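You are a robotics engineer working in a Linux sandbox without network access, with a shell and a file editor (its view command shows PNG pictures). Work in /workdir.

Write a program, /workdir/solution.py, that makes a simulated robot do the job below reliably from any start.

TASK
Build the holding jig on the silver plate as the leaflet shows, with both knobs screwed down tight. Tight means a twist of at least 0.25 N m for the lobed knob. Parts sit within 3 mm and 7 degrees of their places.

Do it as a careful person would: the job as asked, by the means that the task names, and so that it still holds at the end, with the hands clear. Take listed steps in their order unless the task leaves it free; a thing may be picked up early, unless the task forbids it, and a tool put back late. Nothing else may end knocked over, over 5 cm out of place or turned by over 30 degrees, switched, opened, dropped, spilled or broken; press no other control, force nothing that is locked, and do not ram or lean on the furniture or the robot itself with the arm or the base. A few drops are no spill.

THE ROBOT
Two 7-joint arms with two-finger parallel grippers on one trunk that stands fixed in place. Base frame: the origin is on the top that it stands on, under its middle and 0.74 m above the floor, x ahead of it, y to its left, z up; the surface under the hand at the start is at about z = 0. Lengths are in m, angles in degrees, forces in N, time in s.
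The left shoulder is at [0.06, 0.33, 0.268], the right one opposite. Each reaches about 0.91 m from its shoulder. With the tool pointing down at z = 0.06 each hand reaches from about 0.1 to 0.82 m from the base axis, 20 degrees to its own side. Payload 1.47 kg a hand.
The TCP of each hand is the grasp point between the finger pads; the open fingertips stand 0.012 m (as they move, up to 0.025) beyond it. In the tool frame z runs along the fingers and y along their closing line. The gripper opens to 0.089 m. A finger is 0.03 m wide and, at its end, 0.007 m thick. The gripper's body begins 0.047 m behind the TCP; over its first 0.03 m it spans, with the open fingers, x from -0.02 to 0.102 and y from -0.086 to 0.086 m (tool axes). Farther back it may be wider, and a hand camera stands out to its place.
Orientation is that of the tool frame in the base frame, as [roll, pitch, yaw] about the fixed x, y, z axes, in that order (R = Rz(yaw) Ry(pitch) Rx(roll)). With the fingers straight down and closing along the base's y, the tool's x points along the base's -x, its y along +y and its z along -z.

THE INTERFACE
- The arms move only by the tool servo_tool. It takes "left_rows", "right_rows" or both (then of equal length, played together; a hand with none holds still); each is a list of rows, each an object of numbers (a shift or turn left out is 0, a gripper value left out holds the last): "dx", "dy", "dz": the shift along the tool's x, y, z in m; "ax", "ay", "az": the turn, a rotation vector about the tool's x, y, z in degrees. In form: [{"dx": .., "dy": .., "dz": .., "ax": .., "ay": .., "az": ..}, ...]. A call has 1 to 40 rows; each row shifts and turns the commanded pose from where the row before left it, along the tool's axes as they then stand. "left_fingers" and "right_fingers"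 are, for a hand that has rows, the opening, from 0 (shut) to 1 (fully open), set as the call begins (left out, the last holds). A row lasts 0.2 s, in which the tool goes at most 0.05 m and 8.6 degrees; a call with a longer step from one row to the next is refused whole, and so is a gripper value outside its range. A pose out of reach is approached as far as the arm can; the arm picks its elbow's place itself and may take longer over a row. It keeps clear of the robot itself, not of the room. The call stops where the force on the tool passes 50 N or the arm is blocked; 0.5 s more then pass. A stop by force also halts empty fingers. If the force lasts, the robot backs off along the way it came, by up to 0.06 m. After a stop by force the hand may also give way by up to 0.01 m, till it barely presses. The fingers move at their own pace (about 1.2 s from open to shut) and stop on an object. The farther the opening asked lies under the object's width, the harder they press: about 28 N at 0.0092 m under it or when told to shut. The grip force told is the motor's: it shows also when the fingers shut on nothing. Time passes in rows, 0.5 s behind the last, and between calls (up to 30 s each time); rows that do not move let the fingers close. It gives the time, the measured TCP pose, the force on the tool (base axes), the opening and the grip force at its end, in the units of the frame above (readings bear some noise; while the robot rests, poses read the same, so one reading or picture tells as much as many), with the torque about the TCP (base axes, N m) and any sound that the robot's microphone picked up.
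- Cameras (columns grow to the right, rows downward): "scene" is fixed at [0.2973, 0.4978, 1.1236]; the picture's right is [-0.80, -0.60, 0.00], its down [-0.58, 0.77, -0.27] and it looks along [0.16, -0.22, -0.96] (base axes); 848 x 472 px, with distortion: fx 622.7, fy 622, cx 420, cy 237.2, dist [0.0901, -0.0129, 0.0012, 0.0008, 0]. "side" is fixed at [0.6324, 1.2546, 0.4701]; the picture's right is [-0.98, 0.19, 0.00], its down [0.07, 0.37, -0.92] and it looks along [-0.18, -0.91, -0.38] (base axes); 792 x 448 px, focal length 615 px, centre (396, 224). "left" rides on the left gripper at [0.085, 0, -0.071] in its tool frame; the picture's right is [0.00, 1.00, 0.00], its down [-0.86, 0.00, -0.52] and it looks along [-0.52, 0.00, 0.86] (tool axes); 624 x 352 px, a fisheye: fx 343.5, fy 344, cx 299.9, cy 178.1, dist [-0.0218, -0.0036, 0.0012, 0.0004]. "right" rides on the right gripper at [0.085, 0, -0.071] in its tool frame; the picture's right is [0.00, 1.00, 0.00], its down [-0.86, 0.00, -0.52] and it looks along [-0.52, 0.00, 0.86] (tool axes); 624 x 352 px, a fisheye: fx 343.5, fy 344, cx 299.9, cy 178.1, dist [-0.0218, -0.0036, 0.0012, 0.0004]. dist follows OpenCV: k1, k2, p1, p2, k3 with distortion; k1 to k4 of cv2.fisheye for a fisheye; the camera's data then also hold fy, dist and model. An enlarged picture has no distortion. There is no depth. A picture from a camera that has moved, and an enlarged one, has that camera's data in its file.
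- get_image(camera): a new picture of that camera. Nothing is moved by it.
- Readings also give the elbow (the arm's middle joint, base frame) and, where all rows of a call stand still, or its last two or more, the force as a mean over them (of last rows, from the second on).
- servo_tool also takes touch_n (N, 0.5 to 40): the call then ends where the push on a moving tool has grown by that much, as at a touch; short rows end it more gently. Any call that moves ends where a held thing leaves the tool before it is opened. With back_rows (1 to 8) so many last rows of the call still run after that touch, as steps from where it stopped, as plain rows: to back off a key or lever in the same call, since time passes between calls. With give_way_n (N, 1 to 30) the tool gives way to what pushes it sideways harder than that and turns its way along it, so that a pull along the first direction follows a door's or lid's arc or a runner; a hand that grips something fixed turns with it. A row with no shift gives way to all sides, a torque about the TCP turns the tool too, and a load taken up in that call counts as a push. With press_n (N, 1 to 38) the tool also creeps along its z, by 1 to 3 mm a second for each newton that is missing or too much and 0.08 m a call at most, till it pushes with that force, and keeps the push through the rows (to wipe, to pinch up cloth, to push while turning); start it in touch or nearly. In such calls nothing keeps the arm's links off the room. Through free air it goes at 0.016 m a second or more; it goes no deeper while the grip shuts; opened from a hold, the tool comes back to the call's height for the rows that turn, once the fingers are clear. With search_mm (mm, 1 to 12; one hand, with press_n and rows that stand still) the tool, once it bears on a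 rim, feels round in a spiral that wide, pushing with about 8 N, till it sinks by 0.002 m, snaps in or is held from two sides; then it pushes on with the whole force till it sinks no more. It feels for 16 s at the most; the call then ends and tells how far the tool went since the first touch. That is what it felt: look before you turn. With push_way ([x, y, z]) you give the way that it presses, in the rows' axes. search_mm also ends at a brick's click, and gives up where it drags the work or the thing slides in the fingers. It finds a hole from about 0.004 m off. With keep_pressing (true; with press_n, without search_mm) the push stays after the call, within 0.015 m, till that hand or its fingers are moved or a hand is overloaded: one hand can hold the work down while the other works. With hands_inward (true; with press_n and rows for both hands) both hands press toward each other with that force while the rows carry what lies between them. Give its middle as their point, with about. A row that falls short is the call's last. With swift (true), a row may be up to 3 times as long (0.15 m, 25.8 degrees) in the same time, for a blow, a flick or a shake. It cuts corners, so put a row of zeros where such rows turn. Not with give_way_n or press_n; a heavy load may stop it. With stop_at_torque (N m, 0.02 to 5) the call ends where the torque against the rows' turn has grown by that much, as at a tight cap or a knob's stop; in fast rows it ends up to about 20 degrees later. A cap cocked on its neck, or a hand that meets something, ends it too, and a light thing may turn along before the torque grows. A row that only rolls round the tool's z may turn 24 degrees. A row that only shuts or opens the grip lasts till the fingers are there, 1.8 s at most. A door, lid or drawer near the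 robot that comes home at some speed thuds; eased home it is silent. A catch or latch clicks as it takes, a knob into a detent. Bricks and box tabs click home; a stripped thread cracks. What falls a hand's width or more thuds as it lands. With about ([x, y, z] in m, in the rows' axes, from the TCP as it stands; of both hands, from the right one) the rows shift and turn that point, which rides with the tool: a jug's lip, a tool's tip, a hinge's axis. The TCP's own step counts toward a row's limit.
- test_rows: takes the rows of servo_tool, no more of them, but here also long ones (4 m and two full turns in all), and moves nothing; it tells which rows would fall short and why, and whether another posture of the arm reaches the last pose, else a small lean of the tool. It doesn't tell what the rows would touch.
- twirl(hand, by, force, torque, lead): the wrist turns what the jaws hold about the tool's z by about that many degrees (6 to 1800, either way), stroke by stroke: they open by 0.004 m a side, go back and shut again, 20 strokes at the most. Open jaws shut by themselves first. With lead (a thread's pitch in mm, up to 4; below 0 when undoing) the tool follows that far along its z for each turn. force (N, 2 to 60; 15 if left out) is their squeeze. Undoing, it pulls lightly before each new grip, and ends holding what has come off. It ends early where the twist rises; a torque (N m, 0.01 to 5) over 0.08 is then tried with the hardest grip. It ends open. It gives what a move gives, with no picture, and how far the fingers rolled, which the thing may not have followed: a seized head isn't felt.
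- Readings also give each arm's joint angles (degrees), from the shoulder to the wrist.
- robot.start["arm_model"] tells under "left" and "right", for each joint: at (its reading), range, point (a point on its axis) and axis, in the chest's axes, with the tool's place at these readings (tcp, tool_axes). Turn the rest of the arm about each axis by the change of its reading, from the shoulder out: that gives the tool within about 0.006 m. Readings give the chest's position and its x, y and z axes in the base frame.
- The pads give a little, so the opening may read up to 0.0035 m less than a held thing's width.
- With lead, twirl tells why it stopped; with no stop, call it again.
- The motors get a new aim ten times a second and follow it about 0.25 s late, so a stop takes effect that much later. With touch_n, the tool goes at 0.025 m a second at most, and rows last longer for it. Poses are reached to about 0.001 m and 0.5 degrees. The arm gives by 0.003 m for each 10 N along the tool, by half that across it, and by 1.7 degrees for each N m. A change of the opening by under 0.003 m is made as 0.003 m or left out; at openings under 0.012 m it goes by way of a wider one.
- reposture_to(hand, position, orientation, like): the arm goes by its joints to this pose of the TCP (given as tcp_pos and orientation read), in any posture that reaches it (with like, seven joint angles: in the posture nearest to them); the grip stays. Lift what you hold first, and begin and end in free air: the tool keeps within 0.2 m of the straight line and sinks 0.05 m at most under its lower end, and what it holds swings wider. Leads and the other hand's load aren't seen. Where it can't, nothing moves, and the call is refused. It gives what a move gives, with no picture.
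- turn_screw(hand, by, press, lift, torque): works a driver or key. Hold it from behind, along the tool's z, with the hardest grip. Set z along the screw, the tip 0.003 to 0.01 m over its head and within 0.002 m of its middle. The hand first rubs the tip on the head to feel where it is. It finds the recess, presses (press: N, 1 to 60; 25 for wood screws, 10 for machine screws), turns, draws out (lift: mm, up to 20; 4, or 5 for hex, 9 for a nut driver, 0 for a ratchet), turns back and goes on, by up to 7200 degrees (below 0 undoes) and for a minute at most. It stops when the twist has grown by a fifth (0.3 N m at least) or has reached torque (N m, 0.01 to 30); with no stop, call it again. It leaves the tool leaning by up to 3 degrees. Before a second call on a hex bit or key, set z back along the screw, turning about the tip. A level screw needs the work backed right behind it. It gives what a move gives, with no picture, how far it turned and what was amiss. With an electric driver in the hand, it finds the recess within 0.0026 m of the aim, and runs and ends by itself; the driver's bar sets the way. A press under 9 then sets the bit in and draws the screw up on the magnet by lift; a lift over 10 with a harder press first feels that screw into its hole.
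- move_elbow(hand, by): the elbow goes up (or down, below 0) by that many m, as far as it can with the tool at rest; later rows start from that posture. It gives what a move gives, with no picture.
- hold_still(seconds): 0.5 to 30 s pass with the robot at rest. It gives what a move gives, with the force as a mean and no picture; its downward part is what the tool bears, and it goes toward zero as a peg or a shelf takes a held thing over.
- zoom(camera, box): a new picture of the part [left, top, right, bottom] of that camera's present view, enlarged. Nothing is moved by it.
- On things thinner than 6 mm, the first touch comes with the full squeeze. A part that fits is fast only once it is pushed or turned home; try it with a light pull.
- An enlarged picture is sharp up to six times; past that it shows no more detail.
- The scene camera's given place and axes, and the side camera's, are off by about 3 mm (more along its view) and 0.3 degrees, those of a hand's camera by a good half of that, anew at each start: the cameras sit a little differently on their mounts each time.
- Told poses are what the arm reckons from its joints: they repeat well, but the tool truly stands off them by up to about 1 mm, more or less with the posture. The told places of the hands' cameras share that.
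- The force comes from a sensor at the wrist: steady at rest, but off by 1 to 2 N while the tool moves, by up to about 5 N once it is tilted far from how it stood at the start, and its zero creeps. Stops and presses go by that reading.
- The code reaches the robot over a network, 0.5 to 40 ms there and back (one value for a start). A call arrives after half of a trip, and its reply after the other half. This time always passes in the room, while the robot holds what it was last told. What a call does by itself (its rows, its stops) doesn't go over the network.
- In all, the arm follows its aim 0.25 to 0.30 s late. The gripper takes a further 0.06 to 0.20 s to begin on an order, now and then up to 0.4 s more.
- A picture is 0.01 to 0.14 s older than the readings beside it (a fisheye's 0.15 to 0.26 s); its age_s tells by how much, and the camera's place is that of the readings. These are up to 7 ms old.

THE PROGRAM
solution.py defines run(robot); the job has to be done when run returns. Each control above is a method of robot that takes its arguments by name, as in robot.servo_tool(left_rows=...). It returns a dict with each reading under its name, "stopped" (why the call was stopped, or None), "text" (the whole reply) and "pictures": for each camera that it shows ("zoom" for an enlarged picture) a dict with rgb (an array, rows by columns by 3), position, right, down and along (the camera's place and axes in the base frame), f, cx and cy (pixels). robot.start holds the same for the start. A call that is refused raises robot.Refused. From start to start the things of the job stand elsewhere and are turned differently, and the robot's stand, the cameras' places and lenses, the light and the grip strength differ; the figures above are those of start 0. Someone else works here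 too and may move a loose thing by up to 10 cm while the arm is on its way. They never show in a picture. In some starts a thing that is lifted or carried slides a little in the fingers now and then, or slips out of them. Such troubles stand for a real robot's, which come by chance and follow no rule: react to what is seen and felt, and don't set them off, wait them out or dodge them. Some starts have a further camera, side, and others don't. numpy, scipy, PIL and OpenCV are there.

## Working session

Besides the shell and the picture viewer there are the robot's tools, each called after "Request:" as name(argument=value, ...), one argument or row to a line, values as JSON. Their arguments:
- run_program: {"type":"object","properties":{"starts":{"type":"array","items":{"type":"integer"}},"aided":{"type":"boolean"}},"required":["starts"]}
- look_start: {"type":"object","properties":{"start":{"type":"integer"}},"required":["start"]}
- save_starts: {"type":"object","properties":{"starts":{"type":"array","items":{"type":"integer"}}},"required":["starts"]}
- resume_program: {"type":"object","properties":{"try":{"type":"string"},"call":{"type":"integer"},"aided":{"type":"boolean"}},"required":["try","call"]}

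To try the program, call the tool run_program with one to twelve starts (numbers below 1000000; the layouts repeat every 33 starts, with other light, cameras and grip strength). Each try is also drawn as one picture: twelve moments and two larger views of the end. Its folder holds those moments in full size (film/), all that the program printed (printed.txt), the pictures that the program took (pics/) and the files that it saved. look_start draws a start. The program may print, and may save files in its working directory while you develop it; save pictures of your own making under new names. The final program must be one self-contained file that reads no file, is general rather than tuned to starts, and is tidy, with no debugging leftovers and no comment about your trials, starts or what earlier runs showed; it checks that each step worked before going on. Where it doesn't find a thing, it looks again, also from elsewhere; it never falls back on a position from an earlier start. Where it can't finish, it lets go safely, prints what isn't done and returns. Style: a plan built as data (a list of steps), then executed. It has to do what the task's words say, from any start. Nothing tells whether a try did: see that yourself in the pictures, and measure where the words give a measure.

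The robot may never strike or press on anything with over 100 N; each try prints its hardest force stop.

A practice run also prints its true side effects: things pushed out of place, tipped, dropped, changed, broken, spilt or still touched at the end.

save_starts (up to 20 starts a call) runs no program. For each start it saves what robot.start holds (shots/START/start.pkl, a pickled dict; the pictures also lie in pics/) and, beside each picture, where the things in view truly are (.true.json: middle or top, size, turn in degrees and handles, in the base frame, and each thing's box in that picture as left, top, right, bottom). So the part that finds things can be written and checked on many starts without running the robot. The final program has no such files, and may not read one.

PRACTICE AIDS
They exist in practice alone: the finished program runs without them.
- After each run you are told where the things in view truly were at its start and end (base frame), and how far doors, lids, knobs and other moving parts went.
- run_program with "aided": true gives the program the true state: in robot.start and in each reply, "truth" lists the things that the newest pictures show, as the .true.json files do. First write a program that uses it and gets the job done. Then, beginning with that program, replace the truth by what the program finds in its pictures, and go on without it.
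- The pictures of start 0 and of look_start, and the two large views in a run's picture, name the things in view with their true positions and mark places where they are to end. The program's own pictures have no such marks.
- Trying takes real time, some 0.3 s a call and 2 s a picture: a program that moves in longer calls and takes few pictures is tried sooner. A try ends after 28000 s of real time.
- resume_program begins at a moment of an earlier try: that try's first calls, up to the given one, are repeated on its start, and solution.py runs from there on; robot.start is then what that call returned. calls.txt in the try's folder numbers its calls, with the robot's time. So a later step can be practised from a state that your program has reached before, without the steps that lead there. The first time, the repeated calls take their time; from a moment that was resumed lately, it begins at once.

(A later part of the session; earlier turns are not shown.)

```bash
cd /workdir && ls && wc -l src/* && cat src/a_geometry.py src/b_models.py
```

```text
all.py
devlib.py
dimfit.py
dump.py
exp.py
k0.py
meas.py
mont.py
parts_cal.py
pics
plate_cal.py
plate_cal2.py
rect.py
runs
shots
solution.py
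src
start0
t.py
t2.py
truth.py
v
  235 src/a_geometry.py
  182 src/b_models.py
  271 src/c_vision.py
  169 src/d_layout.py
  223 src/e_planning.py
 1080 total
"""Builds the holding jig on the silver plate, in the order of the leaflet.

Every thing on the bench has a small solid model.  Models are fitted to the edges in the hand
camera's pictures, grasps and paths are checked against a height map made of the same models,
and parts are seated by feel.  The left arm does the work; the right arm keeps out of its way.
"""
from dataclasses import dataclass, field
from functools import cache, cached_property, lru_cache
from itertools import product

import cv2
import numpy as np
from scipy.ndimage import maximum_filter1d
from scipy.optimize import least_squares
from scipy.spatial import ConvexHull
from scipy.spatial.transform import Rotation

MM = 0.001
UP = np.array([0.0, 0.0, 1.0])


class Setback(Exception):
    """A step did not work out and may be tried again."""


# ---------------------------------------------------------------------------------------------
# Poses (4 x 4 matrices) and solid models
# ---------------------------------------------------------------------------------------------

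def shift(x=0.0, y=0.0, z=0.0):
    pose = np.eye(4)
    pose[:3, 3] = x, y, z
    return pose


def at(x=0.0, y=0.0, z=0.0):
    """A shift given in millimetres."""
    return shift(x * MM, y * MM, z * MM)


def spin(rotation_vector):
    pose = np.eye(4)
    pose[:3, :3] = cv2.Rodrigues(np.asarray(rotation_vector, float))[0]
    return pose


def turn(axis, degrees, about=np.zeros(3)):
    rotation = spin(np.eye(3)["xyz".index(axis)] * np.radians(degrees))
    rotation[:3, 3] = about - rotation[:3, :3] @ about
    return rotation


def inverse(pose):
    result = np.eye(4)
    result[:3, :3] = pose[:3, :3].T
    result[:3, 3] = -pose[:3, :3].T @ pose[:3, 3]
    return result


def carry(pose, points):
    return np.asarray(points) @ pose[:3, :3].T + pose[:3, 3]


def unit(vectors):
    vectors = np.asarray(vectors, float)
    return vectors / (np.linalg.norm(vectors, axis=-1, keepdims=True) + 1e-12)


def angle_between(a, b):
    return np.degrees(np.arccos(np.clip(unit(a) @ unit(b), -1.0, 1.0)))


def rotation_between(a, b):
    """Rotation vector (radians, in a's axes) that turns pose a into pose b."""
    return Rotation.from_matrix(a[:3, :3].T @ b[:3, :3]).as_rotvec()


def nudge(pose, pivot, step):
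    """The pose shifted by step[:3] and turned by step[3:] about a point."""
    return shift(*(pivot + step[:3])) @ spin(step[3:]) @ shift(*-pivot) @ pose


def spread(starts, ends, spacing):
    """Points along line segments, and for each point the index of its segment."""
    counts = np.maximum(1, np.round(np.linalg.norm(ends - starts, axis=1) / spacing)).astype(int)
    index = np.repeat(np.arange(len(starts)), counts)
    along = (np.arange(len(index)) - (np.cumsum(counts) - counts)[index] + 0.5) / counts[index]
    return starts[index] + along[:, None] * (ends - starts)[index], index


class Solid:
    """A nearly convex body, skinned over a stack of rings that are given in millimetres."""

    def __init__(self, rings, colour, pose=np.eye(4)):
        self.rings = carry(pose, np.asarray(rings, float) * MM)
        self.colour = colour
        self.corners = self.rings.reshape(-1, 3)
        hull = ConvexHull(self.corners)
        self.planes = np.unique(hull.equations.round(6), axis=0)
        self.volume = hull.volume
        self.centre = (self.corners.min(0) + self.corners.max(0)) / 2
        self.radius = np.linalg.norm(self.corners - self.centre, axis=1).max()

    def segments(self):
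        """The mesh's edges: starts, ends, and the normals of the faces on either side."""
        rings, middle = self.rings, self.corners.mean(0)
        ahead = np.roll(rings, -1, axis=1)
        sides = unit(np.cross(ahead[1:] - rings[:-1], rings[1:] - ahead[:-1]))
        sides *= np.sign(np.sum(sides * (rings[1:] - middle), axis=-1, keepdims=True))
        cap = unit(np.cross(rings[0], ahead[0]).sum(0))
        cap = np.broadcast_to(cap * np.sign(cap @ (rings[0].mean(0) - middle)), rings[:1].shape)
        faces = np.concatenate([cap, sides, -cap])
        pairs = ((rings, rings[:-1]), (ahead, rings[1:]), (faces[:-1], sides),
                 (faces[1:], np.roll(sides, 1, axis=1)))
        return [np.concatenate(pair).reshape(-1, 3) for pair in pairs]

    def skin(self, spacing):
        """Points all over the surface."""
        rings = self.rings
        stack = np.concatenate([rings[:1] * 0 + rings[0].mean(0), rings,
                                rings[:1] * 0 + rings[-1].mean(0)])
        loops = []
        for a, b in zip(stack[:-1], stack[1:]):
            count = int(np.linalg.norm(b - a, axis=1).max() / spacing) + 2
            loops.extend(np.linspace(a, b, count))
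        loops = np.array(loops)
        points = spread(loops.reshape(-1, 3), np.roll(loops, -1, axis=1).reshape(-1, 3), spacing)[0]
        points = np.vstack([self.corners, points])
        return points[np.unique(np.round(points / (0.7 * spacing)), axis=0, return_index=True)[1]]

    def crossed(self, origins, rays, first=0.0, last=1.0):
        """Which of the lines origin + t * ray run through the solid for first < t < last."""
        depth = origins @ self.planes[:, :3].T + self.planes[:, 3] + 0.2 * MM
        rate = rays @ self.planes[:, :3].T
        t = -depth / np.where(np.abs(rate) < 1e-12, 1e-12, rate)
        enter = np.where(rate <= -1e-12, t, first).max(1, initial=first)
        leave = np.where(rate > -1e-12, t, last).min(1, initial=last)
        return enter < leave


def circle(radius, z, count=32):
    angles = np.arange(count) * 2 * np.pi / count
    return np.c_[radius * np.cos(angles), radius * np.sin(angles), np.full(count, float(z))]


def rod(radius, low, high, colour, chamfers=(0, 0), pose=np.eye(4)):
    """A cylinder along z, with chamfers at its lower and upper end."""
    below, above = chamfers
    profile = [(radius - below, low), (radius, low + below), (radius, high - above),
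               (radius - above, high)]
    count = 32 if radius > 4.5 else 16
    return Solid([circle(r, z, count) for r, z in dict.fromkeys(profile)], colour, pose)


def slab(outline, low, high, colour, pose=np.eye(4)):
    """A polygon in the xy plane, drawn out from one height to another."""
    return Solid([[(x, y, z) for x, y in outline] for z in (low, high)], colour, pose)


def block(xs, ys, zs, colour, pose=np.eye(4), corner=0):
    """A box whose upright edges may be rounded."""
    arc = np.linspace(0, 90, 5 if corner else 1)
    centres = [(xs[1] - corner, ys[1] - corner), (xs[0] + corner, ys[1] - corner),
               (xs[0] + corner, ys[0] + corner), (xs[1] - corner, ys[0] + corner)]
    outline = [(x + corner * np.cos(a), y + corner * np.sin(a))
               for i, (x, y) in enumerate(centres) for a in np.radians(90 * i + arc)]
    return slab(outline, *zs, colour, pose)


def dowel(x):
    """A steel pin under a part's foot."""
    return rod(3, -11, 0, "metal", (1.5, 0), at(x))


def bore(radius, chamfer, pose):
    """The rims of a hole that opens along the z axis of a pose."""
    rims = [circle(radius + chamfer, 0), circle(radius, -chamfer)]
    return [(carry(pose, rim * MM), pose[:3, 2]) for rim in rims[:2 if chamfer else 1]]


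class Model:
    """Solids and hole rims, with points along their edges for matching to pictures."""

    def __init__(self, solids, rims=(), spacing=1.5 * MM):
        self.solids = solids
        self.corners = np.vstack([solid.corners for solid in solids])
        self.centre = (self.corners.min(0) + self.corners.max(0)) / 2
        self.radius = np.linalg.norm(self.corners - self.centre, axis=1).max()
        self.small = self.radius < 60 * MM
        groups = [solid.segments() for solid in solids]
        groups += [[rim, np.roll(rim, -1, axis=0)] + [np.tile(normal, (len(rim), 1))] * 2
                   for rim, normal in rims]
        owner = np.concatenate([np.full(len(group[0]), i) for i, group in enumerate(groups)])
        starts, ends, left, right = (np.vstack(column) for column in zip(*groups))
        self.points, index = spread(starts, ends, spacing)
        self.seg = (index, starts, ends)  # DEV
        self.tangents = unit(ends - starts)[index]
        self.left, self.right, self.owner = left[index], right[index], owner[index]
        self.is_rim = self.owner >= len(solids)
        self.is_crease = np.sum(self.left * self.right, axis=1) < np.cos(np.radians(28))
        length = np.linalg.norm(ends - starts, axis=1) / np.bincount(index)
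        self.share = np.minimum(length[index] / spacing, 1.0)

    @cached_property
    def skin(self):
        return np.vstack([solid.skin(3 * MM) for solid in self.solids])

    def hides(self, points, rays, first=0.0, last=1.0, owner=None):
        """Which lines of sight (in the model's frame) the solids block, but for a point's own."""
        hidden = np.zeros(len(points), bool)
        directions = unit(rays)
        for i, solid in enumerate(self.solids):
            near = np.linalg.norm(np.cross(solid.centre - points, directions), axis=1) < solid.radius
            near &= ~hidden if owner is None else ~hidden & (owner != i)
            if near.any():
                hidden[near] = solid.crossed(points[near], rays[near], first, last)
        return hidden


@dataclass(eq=False)
class Thing:
    """A model at a pose in the base frame."""
    model: Model
    pose: np.ndarray
    name: str = ""

    @property
    def centre(self):
        return carry(self.pose, self.model.centre)

    def hides(self, points, eye):
        back = inverse(self.pose)
        points = carry(back, points)
        return self.model.hides(points, carry(back, eye) - points)



# ---------------------------------------------------------------------------------------------
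# The things of the job (all sizes in millimetres)
# ---------------------------------------------------------------------------------------------

UNDERSIDE = turn("x", 180)
HALF_TURN = turn("z", 180)
ROUND = [turn("z", angle) for angle in range(0, 360, 15)]


@dataclass(eq=False)
class Part:
    """A kind of part.  Its origin lies at its foot, and it goes in against its z axis."""
    name: str
    model: Model
    nest: np.ndarray    # its pose in a parts tray
    entry: float        # how far above its seat it first meets what takes it
    grips: list         # frames whose y axis is a line along which its first solid can be held
    twins: tuple = (np.eye(4),)  # the motions that leave it looking the same
    slack: float = 0.0  # how far it may slide into its seat by itself

    @cached_property
    def centre_of_mass(self):
        solids = self.model.solids
        masses = [solid.volume * (2.5 if solid.colour == "metal" else 1) for solid in solids]
        return np.average([solid.corners.mean(0) for solid in solids], 0, masses)

    @cached_property
    def rests(self):
        """The ways it can lie on a level surface, as (pose, whether it lies firmly) pairs."""
        points = self.model.corners - self.centre_of_mass
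        planes = np.unique(ConvexHull(points).equations.round(5), axis=0)
        rests, known = [], []
        for plane in planes[np.argsort(-planes[:, 3])]:
            up = -plane[:3]
            stands = (planes[:, :3] @ (up * plane[3]) + planes[:, 3]).max() < 0.05 * MM
            if not stands or any(angle_between(up, other) < 12 for other in known):
                continue
            ups = [twin[:3, :3] @ up for twin in self.twins]
            known += ups
            up = min(ups, key=lambda option: round(abs(option[1]), 2))
            pose = laid(self.model, Rotation.align_vectors([UP], [up])[0].as_matrix())
            rocked = [(turn("x", 10) @ heading @ pose)[2, :3] for heading in ROUND]
            heights = -(points @ np.transpose(rocked)).min(0)
            rests.append((pose, heights.min() > -plane[3] - 0.1 * MM))
        return rests


def laid(model, axes):
    """The pose with these axes in which a model touches z = 0, its middle over the origin."""
    pose = np.eye(4)
    pose[:3, :3] = axes
    pose[:3, 3] = -(axes @ model.centre)
    pose[2, 3] = -(model.corners @ axes[2]).min()
    return pose


def lobes(z, inset):
    angles = np.arange(48) * np.pi / 24
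    ring = circle(1, z, 48)
    ring[:, :2] *= (17.25 - inset + 1.35 * np.cos(6 * angles))[:, None]
    return ring


HOLDER_BLOCK = at(0, -5.1, 12.1) @ turn("x", -20)
HOLDER_MOUTH = HOLDER_BLOCK @ at(z=26.2)

POST = Part(
    "stop post",
    Model([rod(7.5, 0, 62, "pale", (1.5, 1.5)), rod(4, -11.7, 0, "metal", (1.5, 0))]),
    nest=at(123, 0, 22.4), entry=12, grips=ROUND[:1], twins=ROUND)
RISER = Part(
    "riser block",
    Model([block((-18, 18), (-18, 18), (0, 30), "blue"), dowel(-11), dowel(11)],
          bore(6.4, 1.2, at(z=30))),
    nest=at(99.7, 66, 22.4), entry=11, grips=ROUND[::6], twins=ROUND[::12])
CELL = Part(
    "load cell",
    Model([rod(16, 0, 5, "metal", (1.1, 0)), rod(16, 5, 10, "metal"),
           rod(16, 10, 15, "metal", (0, 1.1)), rod(5, 15, 22, "metal", (0, 1.5)),
           rod(6, -9, 0, "metal", (1.5, 0))]),
    nest=at(0, 0, 22.4), entry=9, grips=ROUND[:1], twins=ROUND)
PAD = Part(
    "rest pad",
    Model([rod(20, 0, 13, "black", (0, 1.5))], bore(5.4, 1.5, UNDERSIDE)),
    nest=at(96, -64, 22.4), entry=7, grips=ROUND[:1], twins=ROUND)
HOLDER = Part(
    "probe holder",
    Model([block((-14.9, 14.9), (-14, 14), (0, 26.2), "blue", HOLDER_BLOCK),
           block((-18, 18), (-20.1, 17.9), (0, 6.8), "blue"),
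           slab([(6.8, -18.1), (6.8, 8), (16.8, -18.1)], -14.5, 14.5, "blue", turn("y", -90)),
           dowel(-11), dowel(11)], bore(9.5, 1.7, HOLDER_MOUTH)),
    nest=at(12, 66, 22.4), entry=11, grips=[HOLDER_BLOCK @ twin for twin in ROUND[::6]])
PROBE = Part(
    "touch probe",
    Model([rod(9, 0, 53, "blue", (1.8, 0)), rod(8, 53, 64, "metal", (0, 1)),
           rod(4, 64, 74, "metal", (0, 2))]),
    nest=at(63.5, 0, 4.4), entry=20, grips=ROUND[:1], twins=ROUND)
TOWER = Part(
    "clamp tower",
    Model([block((-24.1, 11.9), (-15, 15), (0, 72), "blue"), dowel(-15),
           rod(2.5, 72, 80.8, "metal", (0, 1), at(-15))],
          bore(4.5, 1.7, at(z=72)) + bore(4.5, 1.7, UNDERSIDE)),
    nest=at(-72, 66, 22.4), entry=104, grips=ROUND[::6])
ARM = Part(
    "clamp arm",
    Model([block((-22, 47), (-9, 9), (0, 12), "metal", corner=2.5),
           rod(5, -6, 0, "blue", (1.1, 0), at(39.7))],
          [rim for face in (at(z=12), UNDERSIDE)
           for rim in bore(4.5, 1, face) + bore(3, 1, at(-15) @ face)]),
    nest=at(-97.5, 0, 29.4), entry=32, grips=[turn("x", angle) for angle in (0, 90, 180, 270)])
WASHER = Part(
    "brass washer",
    Model([rod(10.7, 0, 6, "metal", (0.5, 0.5))],
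          bore(4.4, 1.2, at(z=6)) + bore(4.4, 1.2, UNDERSIDE), spacing=MM),
    nest=at(-79, -64, 29.4), entry=20, grips=ROUND[:1],
    twins=ROUND + [twin @ at(z=6) @ UNDERSIDE for twin in ROUND], slack=7)
KNOB = Part(
    "lobed knob",
    Model([Solid([lobes(8, 1.7), lobes(9.7, 0), lobes(19.8, 0), lobes(21.5, 1.7)], "black"),
           rod(8.75, 0, 8, "black")]),
    nest=at(0, -64, 22.4), entry=14, grips=ROUND[:1], twins=ROUND[::4])
PARTS = [POST, RISER, CELL, PAD, HOLDER, PROBE, TOWER, ARM, WASHER, KNOB]

PLATE_HOLES = [(44, 71, 5), (33, 18, 4), (55, 18, 4), (115, 18, 4), (33, -57, 4), (55, -57, 4)]
PLATE = Model(
    [block((-135, 135), (-85, 85), (0, 16), "pale")]
    + [rod(4, 16, 120, "metal", (0, 1.5), at(x, 18)) for x in (-100, 100)],
    [rim for x, y, radius in PLATE_HOLES for side in (-1, 1)
     for rim in bore(radius, 0, at(side * x, y, 16))], spacing=2.5 * MM)
TRAY_HOLES = [(1, 66, 3.7), (23, 66, 3.7), (88.7, 66, 3.7), (110.7, 66, 3.7), (0, 0, 6.7)]
TRAY = Model([block((-126.6, 143.1), (-92, 91.7), (0, 22.4), "green", corner=4)],
             [rim for x, y, radius in TRAY_HOLES for rim in bore(radius, 0, at(x, y, 22.4))],
             spacing=3 * MM)
LEAFLET = Model([block((-208, 208), (-154, 154), (-4, 0), "pale", turn("x", 60) @ at(y=154))],
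                spacing=8 * MM)
LEAFLET_GUARD = Model([block((-218, 218), (0, 320), (-4, 10), "pale", turn("x", 60))], spacing=1)
ROBOT = Model([rod(64, 0, 88, "pale"), block((-125, 84), (-32, 32), (85, 116), "black"),
               block((-140, 24), (-24, 24), (116, 400), "black")]
              + [rod(70, 0, 350, "pale", pose=at(60, y)) for y in (-330, 330)], spacing=1)
UNKNOWN = Model([rod(36, 0, 55, "pale")], spacing=1)

FULL_OPENING = 88.8
HAND_BODY = [block((-21, 21), (-53, 53), (-75, -47), "pale"),
             block((-56, 30), (-53, 53), (-120, -75), "pale"),
             block((72, 110), (-15, 15), (-100, -60), "black")]
HAND_CAMERA = at(85, 0, -71) @ turn("y", -31.1) @ turn("z", 90)


def fingertip(opening):
    """How far the fingertips stand beyond the TCP; the fingers swing out on links."""
    return np.sqrt(55 ** 2 - (35.465 - (FULL_OPENING - opening) / 2) ** 2) - 30


@cache
def fingers(opening):
    """The fingers and their links in the tool frame."""
    tip, half = fingertip(opening), opening / 2
    pad = [(tip - 39, -15.5), (tip - 4, -15.5), (tip - 1.2, -14.3), (tip, -11.5),
           (tip, 11.5), (tip - 1.2, 14.3), (tip - 4, 15.5), (tip - 39, 15.5)]
    knuckle = min(half + 52, 86)
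    link = [(tip - 38, half + 4), (tip - 39, half + 19), (tip - 54, half + 35),
            (tip - 64, knuckle), (-85, knuckle), (-85, 10), (tip - 60, half - 4)]
    solids = []
    for side in (np.eye(4), HALF_TURN):
        across = side @ turn("y", -90)
        solids += [slab(pad, half, half + 6.6, "black", across @ turn("x", -90)),
                   block((-9.5, 9.5), (half + 6, half + 13.7), (tip - 48, tip - 8), "black", side),
                   slab(link, -14, 14, "black", across)]
    return Model(solids, spacing=1)


@cache
def hand_points(*openings):
    """Points on the hand and wrist, in the tool frame, for keeping them clear of things."""
    solids = [(solid, 13) for solid in HAND_BODY]
    solids += [(solid, 9) for solid in fingers(max(openings)).solids[2::3]]
    solids += [(solid, 6) for solid in fingers(max(openings)).solids[1::3]]
    solids += [(solid, 6) for opening in openings for solid in fingers(opening).solids[::3]]
    points = [solid.skin(spacing * MM) for solid, spacing in solids]
    return np.vstack(points + [circle(66, z, 16) * MM for z in (-200, -250, -300)])
```

```bash
cd /workdir && cat src/c_vision.py src/d_layout.py
```

```text
# ---------------------------------------------------------------------------------------------
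# Pictures, and fitting models to them
# ---------------------------------------------------------------------------------------------

class Camera:
    """Where a camera stands (x right, y down, z along its view) and how its lens draws."""

    def __init__(self, picture, pose=None):
        if pose is None:
            axes = np.column_stack([picture[key] for key in ("right", "down", "along")])
            pose = shift(*picture["position"])
            pose[:3, :3] = Rotation.from_matrix(axes).as_matrix()
        self.pose = pose
        self.picture = picture
        self.focal = np.array([picture["f"], picture.get("fy", picture["f"])], float)
        self.middle = np.array([picture["cx"], picture["cy"]], float)
        self.size = np.array(picture["rgb"].shape[1::-1])

    @property
    def eye(self):
        return self.pose[:3, 3]

    def project(self, points):
        local = (np.asarray(points) - self.eye) @ self.pose[:3, :3]
        lens = self.picture.get("model")
        if lens == "fisheye":
            off_axis = np.hypot(local[..., 0], local[..., 1]) + 1e-12
            angle = np.arctan2(off_axis, local[..., 2])
            bent = angle * np.polyval([*self.picture["dist"][::-1], 1], np.minimum(angle, 1.3) ** 2)
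            return local[..., :2] * (bent / off_axis)[..., None] * self.focal + self.middle
        flat = local[..., :2] / np.maximum(local[..., 2:], 1e-3)
        if lens is not None:
            k1, k2, p1, p2, k3 = self.picture["dist"]
            x, y = flat[..., 0], flat[..., 1]
            r2 = np.minimum(x * x + y * y, 2.0)
            gain = 1 + r2 * (k1 + r2 * (k2 + r2 * k3))
            flat = np.stack([x * gain + 2 * p1 * x * y + p2 * (r2 + 2 * x * x),
                             y * gain + p1 * (r2 + 2 * y * y) + 2 * p2 * x * y], axis=-1)
        return flat * self.focal + self.middle

    def shows(self, pixels, border=2):
        return np.all((pixels > border) & (pixels < self.size - border), axis=-1)

    def pixels_per_metre(self, point):
        return self.focal[0] / np.linalg.norm(point - self.eye)


def sample(image, pixels):
    """Image values at pixel places (a grid of them), zero outside."""
    grid = (pixels - 0.5).astype(np.float32)
    return cv2.remap(image, grid[..., 0], grid[..., 1], cv2.INTER_LINEAR)


def ramp(values, low, high):
    return np.clip((values - low) / (high - low), 0.0, 1.0)


def blueness(rgb):
    return ramp((rgb[..., 2] - rgb[..., 0]) / (rgb[..., 2] + rgb[..., 0] + 12), 0.10, 0.26)


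DIRECTIONS = 8
COLOUR_MAPS = {"blue": DIRECTIONS, "black": DIRECTIONS + 2, "pale": DIRECTIONS + 4}


class View(Camera):
    """A picture, with the things that were in front of the camera when it was taken."""

    def __init__(self, picture, pose=None, screens=()):
        super().__init__(picture, pose)
        self.screens = list(screens)
        self.rgb = picture["rgb"].astype(np.float32)
        self.level = max(float(np.percentile(self.rgb.mean(2), 70)), 30.0)
        self.tone = np.log(self.rgb / self.level + 0.2)

    @cached_property
    def half_maps(self):
        return self.maps(0.5)

    def maps(self, scale):
        """Shrunken maps of edges by direction, then of each colour and its absence."""
        def shrunk(image):
            return cv2.resize(image, None, fx=scale, fy=scale, interpolation=cv2.INTER_AREA)

        tone, rgb = cv2.GaussianBlur(shrunk(self.tone), (0, 0), 0.6), shrunk(self.rgb)
        gx, gy = (cv2.Sobel(tone, cv2.CV_32F, *order, scale=0.125) for order in ((1, 0), (0, 1)))
        strength = np.sqrt(np.mean(gx * gx + gy * gy, axis=2)) + 1e-6
        layers = []
        for angle in np.arange(DIRECTIONS) * np.pi / DIRECTIONS:
            across = np.sqrt(np.mean((gx * np.cos(angle) + gy * np.sin(angle)) ** 2, axis=2))
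            edge = (across / strength) ** 6 * strength / (strength + 0.05)
            layers.append(cv2.GaussianBlur(edge.astype(np.float32), (0, 0), 0.7))
        blue = blueness(rgb)
        black = ramp(rgb.mean(2) / self.level, 0.62, 0.42) * (1 - blue)
        pale = 1 - np.maximum(blue, black)
        return np.array(layers + [blue, 1 - blue, black, 1 - black, pale, 1 - pale], np.float32)


@dataclass
class Edges:
    """The edge points of a model that a view shows."""
    index: np.ndarray
    points: np.ndarray
    pixels: np.ndarray
    normals: np.ndarray
    outline: np.ndarray
    weights: np.ndarray


def visible_edges(model, pose, view, screens=(), every=1):
    eye = carry(inverse(pose), view.eye)
    rays = eye - model.points
    left, right = (np.einsum("ij,ij->i", rays, n) > 0 for n in (model.left, model.right))
    index = np.flatnonzero((left != right) | (left & (model.is_crease | model.is_rim)))[::every]
    points = carry(pose, model.points[index])
    index = index[view.shows(view.project(points), 4) & ((points[:, 2] > 1.5 * MM) | model.small)]
    starts = model.points[index] + 2 * MM * unit(rays[index]) * model.is_rim[index, None]
    index = index[~model.hides(starts, rays[index], owner=model.owner[index])]
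    for screen in (*view.screens, *screens):
        index = index[~screen.hides(carry(pose, model.points[index]), view.eye)]
    local = model.points[index]
    outward = unit(np.cross(model.tangents[index], rays[index]))
    outward *= np.where(np.einsum("ij,ij->i", outward, model.left[index] + model.right[index]) < 0,
                        -1.0, 1.0)[:, None]
    beside = local + 1.2 * MM * outward
    outline = (left != right)[index] & ~model.hides(beside, eye - beside, first=-1.0)
    points = carry(pose, local)
    pixels = view.project(points)
    along = unit(view.project(carry(pose, local + 0.1 * MM * model.tangents[index])) - pixels)
    normals = along[:, ::-1] * (1, -1)
    normals *= np.where(np.sum(normals * (view.project(carry(pose, beside)) - pixels), 1) < 0,
                        -1.0, 1.0)[:, None]
    foreshortened = np.linalg.norm(np.cross(model.tangents[index], unit(rays[index])), axis=1)
    weights = np.where(outline, 1.0, np.where(model.is_rim[index], 0.8, 0.4))
    return Edges(index, points, pixels, normals, outline,
                 weights * model.share[index] * foreshortened)


def template(model, edges, pixels_per_mm):
    """Pixel places, map numbers and weights that say what a model looks like in a view."""
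    angle = np.arctan2(edges.normals[:, 1], edges.normals[:, 0])
    places, layers = [edges.pixels], [np.round(angle / np.pi * DIRECTIONS).astype(int) % DIRECTIONS]
    weights = [edges.weights]
    colours = np.array([solid.colour for solid in model.solids] + [""])
    colours = colours[np.minimum(model.owner[edges.index], len(model.solids))]
    for colour, layer in COLOUR_MAPS.items():
        chosen = edges.outline & (colours == colour)
        sides = ((-1.5, 0), (-4.0, 0), (2.0, 1)) if colour != "pale" else ((-2.0, 0),)
        for reach, absent in sides:
            places.append(edges.pixels[chosen] + edges.normals[chosen] * reach * pixels_per_mm)
            layers.append(np.full(chosen.sum(), layer + absent))
            weights.append(edges.weights[chosen] * (0.5 if absent else 0.25))
    return np.vstack(places), np.concatenate(layers), np.concatenate(weights)


def search(model, views, poses, offsets, screens=(), grain=1.0 * MM, keep=1, every=1):
    """Tries every pose at every offset, and returns the best as (score, pose) pairs."""
    scores = np.zeros((len(poses), len(offsets)))
    totals = np.zeros(len(poses))
    centre = carry(poses[0], model.centre)
    for view in views:
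        density = view.pixels_per_metre(centre)
        scale = min(1.0, 1.0 / (density * grain))
        moves = np.round((view.project(centre + offsets) - view.project(centre)) * scale).astype(int)
        moves, back = np.unique(moves, axis=0, return_inverse=True)
        pad = int(np.abs(moves).max() + 5 * MM * density * scale) + 2
        maps = np.pad(view.maps(scale), ((0, 0), (pad, pad), (pad, pad)))
        _, height, width = maps.shape
        steps = moves[:, 1] * width + moves[:, 0]
        for i, pose in enumerate(poses):
            edges = visible_edges(model, pose, view, screens, every)
            places, layers, weights = template(model, edges, density * MM)
            column, row = (np.floor(places * scale).astype(int) + pad).T
            cells = (layers * height + row) * width + column
            scores[i] += (maps.ravel()[steps[:, None] + cells] @ weights)[back.ravel()]
            totals[i] += weights.sum()
    scores /= totals[:, None] + 8.0 / every
    best = scores.argmax(1)
    order = np.argsort(-scores.max(1))[:keep]
    return [(scores[i, best[i]], shift(*offsets[best[i]]) @ poses[i]) for i in order]


def find_edges(view, edges, reach):
    """For each edge point: how far off (pixels) the picture's edge lies, and how clear it is."""
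    if not len(edges.pixels):
        return np.zeros(0), np.zeros(0)
    density = view.pixels_per_metre(edges.points.mean(0))
    step = max(0.5, reach * density / 10)
    offsets = np.arange(-14, 15) * step
    across = edges.pixels[:, None] + offsets[None, :, None] * edges.normals[:, None]
    along = edges.normals[:, None, ::-1] * (1, -1) * max(1.0, 0.3 * MM * density)
    profile = np.mean([sample(view.rgb, across + k * along) for k in (-1.5, -0.5, 0.5, 1.5)], 0)
    profile = cv2.GaussianBlur(profile, (7, 1), max(0.7, 0.8 / step))
    change = profile[:, 4:] - profile[:, :-4]
    slope = np.linalg.norm(change, axis=2)
    contrast = np.sqrt(np.mean((change / (profile[:, 2:-2] + 0.2 * view.level)) ** 2, axis=2))
    contrast *= view.shows(across[:, 2:-2], 2 + 2 * step)
    before, middle, after = slope[:, :-2], slope[:, 1:-1], slope[:, 2:]
    contrast = contrast[:, 1:-1] * ((middle >= before) & (middle > after))
    offsets = offsets[3:-3]
    best = (np.sqrt(contrast) * np.exp(-0.5 * (offsets / (6 * step)) ** 2)).argmax(1)
    rows = np.arange(len(best))
    a, b, c = before[rows, best], middle[rows, best], after[rows, best]
    fine = np.clip((a - c) / (2 * np.minimum(a - 2 * b + c, -1e-6)), -0.5, 0.5)
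    return offsets[best] + fine * step, ramp(contrast[rows, best], 0.04, 0.2)


def freedom(millimetres, degrees, frame=np.eye(4)):
    """How firmly a fit is tied to its first guess, from the leeway along a frame's axes."""
    leeway = np.r_[np.multiply(millimetres, MM), np.radians(degrees)]
    axes = np.kron(np.eye(2), frame[:3, :3])
    return axes @ np.diag(leeway ** -2.0) @ axes.T


def level(millimetres, degrees):
    """Ties for a thing that stands on a level surface."""
    return freedom((millimetres, millimetres, 0.3), (0.05, 0.05, degrees))


def fit(things, views, ties, screens=(), reaches=(2.5, 1.5, 1.0, 0.7, 0.5), guess=None):
    """Moves things, as one rigid body, onto the edges in the views; returns that motion.

    The motion is tied to none at all; its search may begin at a guess.
    """
    pivot = np.mean([thing.centre for thing in things], axis=0)
    state = np.zeros(6)
    if guess is not None:
        state = np.r_[carry(guess, pivot) - pivot, rotation_between(np.eye(4), guess)]
    for reach in reaches:
        rows, misses, weights = [], [], []
        motion = nudge(np.eye(4), pivot, state)
        moved = [Thing(thing.model, motion @ thing.pose) for thing in things]
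        for view, thing in product(views, moved):
            others = [other for other in moved if other is not thing]
            edges = visible_edges(thing.model, thing.pose, view, (*screens, *others))
            offsets, clarity = find_edges(view, edges, reach * MM)
            slopes = np.column_stack([
                np.sum((view.project(edges.points + 1e-5 * axis) - edges.pixels) * edges.normals, 1)
                for axis in np.eye(3)]) / 1e-5
            density = np.linalg.norm(slopes, axis=1)
            slopes /= density[:, None]
            rows.append(np.c_[slopes, np.cross(edges.points - pivot - state[:3], slopes)])
            misses.append(offsets / density)
            weights.append(edges.weights * clarity)
        rows, misses, weights = np.vstack(rows), np.concatenate(misses), np.concatenate(weights)
        weights *= 30 * len(views) / max(weights.sum(), 30 * len(views)) / (0.2 * MM) ** 2
        step = np.zeros(6)
        for _ in range(5):
            robust = weights / (1 + ((misses - rows @ step) / (0.35 * reach * MM)) ** 2) ** 2
            step = np.linalg.solve(rows.T * robust @ rows + ties, rows.T * robust @ misses - ties @ state)
        state += step
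    return nudge(np.eye(4), pivot, state)


def agreement(thing, views, screens=(), tolerance=0.45):
    """The share of a thing's edges and colours that the views bear out, from 0 to 1."""
    found = total = 0.0
    for view in views:
        edges = visible_edges(thing.model, thing.pose, view, screens)
        density = view.pixels_per_metre(thing.centre)
        offsets, clarity = find_edges(view, edges, 2.2 * tolerance * MM)
        close = np.exp(-0.5 * (offsets / max(tolerance * MM * density, 0.7)) ** 2)
        places, layers, weights = template(thing.model, edges, density * MM)
        count = len(offsets)
        cells = np.clip(places[count:] * 0.5, 0, view.size // 2 - 1).astype(int)
        colours = view.half_maps[layers[count:], cells[:, 1], cells[:, 0]]
        found += weights @ np.r_[close * clarity, colours]
        total += weights.sum()
    return found / (total + 8.0)



# ---------------------------------------------------------------------------------------------
# The bench seen from above
# ---------------------------------------------------------------------------------------------

class Grid:
    """Square cells over the space within the left arm's reach."""

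    def __init__(self, cell):
        self.cell = cell
        self.origin = np.array([-0.25, -0.5])
        self.shape = (round(1.56 / cell), round(1.44 / cell))

    def points(self, height=0.0):
        rows, columns = np.indices(self.shape) + 0.5
        return np.dstack([columns * self.cell + self.origin[0], rows * self.cell + self.origin[1],
                          np.broadcast_to(height, self.shape)])

    def cells(self, points):
        return (points[..., :2] - self.origin) / self.cell

    def index(self, points):
        """The numbers of the cells under points, for reading a flattened map."""
        column, row = ((np.clip((points[..., i] - float(self.origin[i])) / self.cell, 0, size - 1))
                       .astype(np.int32) for i, size in enumerate(self.shape[::-1]))
        return row * self.shape[1] + column


def disc(radius):
    return cv2.getStructuringElement(cv2.MORPH_ELLIPSE, (2 * round(radius) + 1,) * 2)


def colour_terms(rgb):
    """Brightness, coolness and greenness, as logarithms."""
    red, green, blue = np.moveaxis(np.log(rgb + 4), -1, 0)
    return np.stack([(red + green + blue) / 3, blue - red, 2 * green - red - blue], axis=-1)


SURFACE_COLOURS = {PLATE: (0.55, 0.40, -0.08), TRAY: (-0.2, 0.40, 0.02), LEAFLET: (0.15, 0.28, -0.06)}
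COLOUR_SCATTER = np.array([0.28, 0.11, 0.06])


class Overview:
    """A wide view, redrawn from above with its colours measured against the wooden top."""

    def __init__(self, view):
        self.view = view
        self.grid = Grid(4 * MM)
        terms, shown = self.plan(0.0)
        wood = shown & (terms[..., 1] < np.percentile(terms[shown][:, 1], 15) + 0.12)
        self.wood_colour = np.median(terms[wood], axis=0)
        wood = cv2.morphologyEx(wood.astype(np.uint8), cv2.MORPH_OPEN, disc(2))
        _, labels, sizes, _ = cv2.connectedComponentsWithStats(wood)
        rows, columns = np.nonzero(wood & (sizes[:, cv2.CC_STAT_AREA] > 1500)[labels])
        self.bench = cv2.fillConvexPoly(np.zeros_like(wood), cv2.convexHull(np.c_[columns, rows]), 1)

    def plan(self, height, grid=None):
        pixels = self.view.project((grid or self.grid).points(height))
        hidden = silhouettes(self.view, self.view.screens, 4)
        shown = self.view.shows(pixels) & (sample(hidden, pixels) == 0)
        return colour_terms(sample(self.view.rgb, pixels)), shown

    def find(self, model, count):
        """Likely poses of a large flat thing, from the colour within and around its face."""
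        corners = model.solids[0].rings[-1]
        middle = corners.mean(0)
        rim = spread(corners, np.roll(corners, -1, axis=0), 30 * MM)[0] - middle
        inward = -unit(rim) * 12 * MM
        marks = np.vstack([rim + inward, 0.5 * rim, rim - inward]) + middle
        weights = np.repeat([0.7, 0.3, -1.0], len(rim)) / len(rim)
        levels = np.round(marks[:, 2] / (10 * MM)).astype(int)
        pad, likeness = 100, {}
        for level in set(levels):
            terms, shown = self.plan(level * 10 * MM)
            off = (terms - self.wood_colour - SURFACE_COLOURS[model]) / COLOUR_SCATTER
            alike = np.where(shown, np.exp(-0.25 * np.sum(off ** 2, axis=-1)), 0.3)
            likeness[level] = np.pad(cv2.blur(alike.astype(np.float32), (3, 3)), pad)
        headings = np.arange(0, 360, 4)
        height, width = self.grid.shape
        scores = np.zeros((len(headings), height, width), np.float32)
        for score, heading in zip(scores, headings):
            steps = np.round(carry(turn("z", heading), marks)[:, :2] / self.grid.cell).astype(int) + pad
            for (column, row), level, weight in zip(steps, levels, weights):
                score += np.float32(weight) * likeness[level][row:row + height, column:column + width]
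        best, places, poses = scores.max(0) * self.bench, self.grid.points(), []
        for _ in range(count):
            cell = np.unravel_index(best.argmax(), best.shape)
            poses.append(shift(*places[cell]) @ turn("z", headings[scores[:, *cell].argmax()]))
            best[np.linalg.norm(places - places[cell], axis=-1) < 0.12] = 0
        return poses

    def locate(self, model, count, contents=()):
        """The things of a large flat kind that the view bears out, at most so many."""
        found = []
        for pose in self.find(model, count + 1):
            options = []
            for start in (pose, pose @ turn("z", 180, about=model.centre)):
                group = [Thing(model, start)] + [Thing(p.model, start @ p.nest) for p in contents]
                motion = fit(group[:1], [self.view], level(20, 6), reaches=(16, 10, 6, 4, 3))
                scores = [agreement(Thing(thing.model, motion @ thing.pose), [self.view], tolerance=2.5)
                          for thing in group]
                options.append(((scores[0] + np.mean(scores)) / 2, Thing(model, motion @ start)))
            found.append(max(options, key=lambda option: option[0]))
            print([round(float(f[0]), 2) for f in options], end=" ")  # DEV
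        found.sort(key=lambda option: -option[0])
        return [thing for score, thing in found[:count] if score > 0.5]

    def on_bench(self, points, margin):
        inner = cv2.erode(self.bench, disc(margin / self.grid.cell))
        return inner.ravel()[self.grid.index(points)] > 0

    def clutter(self, surfaces, known):
        """Places on the bench where something lies that is not among the known things."""
        grid = Grid(2 * MM)
        kinds = np.zeros(grid.shape, np.uint8)
        heights = np.zeros(grid.shape)
        for kind, surface in enumerate(surfaces, 1):
            face = carry(surface.pose, surface.model.solids[0].rings[-1])
            cv2.fillConvexPoly(kinds, grid.cells(face).astype(np.int32), kind)
            heights[kinds == kind] = face[0, 2]
        terms, shown = self.plan(heights, grid)
        hidden = silhouettes(self.view, known, 6)
        for surface in surfaces:
            hidden |= markings(self.view, surface)
        shown &= sample(hidden, self.view.project(grid.points(heights))) == 0
        shown &= self.on_bench(grid.points(), 12 * MM)
        odd = np.zeros(grid.shape, np.uint8)
        for kind in np.unique(kinds[shown]):
            area = shown & (kinds == kind)
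            usual = np.median(terms[area], axis=0)
            plain = (area & (np.abs((terms - usual) / COLOUR_SCATTER).max(-1) < 2)).astype(np.float32)
            usual = (cv2.blur(terms * plain[..., None], (41, 41))
                     / (cv2.blur(plain, (41, 41))[..., None] + 1e-6))
            odd |= area & (np.linalg.norm((terms - usual) / COLOUR_SCATTER, axis=-1) > 1.1)
        odd = cv2.morphologyEx(cv2.morphologyEx(odd, cv2.MORPH_CLOSE, disc(1)), cv2.MORPH_OPEN, disc(2))
        self.odd = odd; self.shown = shown; self.terms = terms  # DEV
        count, labels, sizes, _ = cv2.connectedComponentsWithStats(cv2.dilate(odd, disc(2)))
        places, sites = grid.points(heights), []
        for label in np.argsort(-sizes[:, cv2.CC_STAT_AREA]):
            blob = places[(labels == label) & (odd > 0)]
            if 25 <= len(blob) <= 2000:
                site = np.r_[blob[:, :2].mean(0), np.median(blob[:, 2])]
                sites.append(site + (self.view.eye - site) * (1, 1, 0) * 0.02 / self.view.eye[2])
        return sites


def silhouettes(view, things, margin):
    """A mask of the pixels that things cover, widened by a margin in millimetres."""
    mask = np.zeros(view.size[::-1], np.uint8)
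    for thing in things:
        for solid in thing.model.solids:
            corners = carry(thing.pose, solid.corners)
            corners = corners[(corners - view.eye) @ view.pose[:3, 2] > 0.02]
            if len(corners) > 2:
                outline = cv2.convexHull(view.project(corners).astype(np.int32))
                width = 2 * margin * MM * view.pixels_per_metre(corners.mean(0))
                cv2.fillConvexPoly(mask, outline, 1)
                cv2.polylines(mask, [outline], True, 1, int(np.clip(width, 1, 60)))
    return mask


def markings(view, surface):
    """A mask of the pixels near the edges, holes and studs of the plate or a tray."""
    mask = np.zeros(view.size[::-1], np.uint8)
    radius = int(5 * MM * view.pixels_per_metre(surface.centre)) + 1
    for pixel in view.project(carry(surface.pose, surface.model.points)).astype(int):
        cv2.circle(mask, tuple(map(int, pixel)), radius, 1, -1)
    return mask
```

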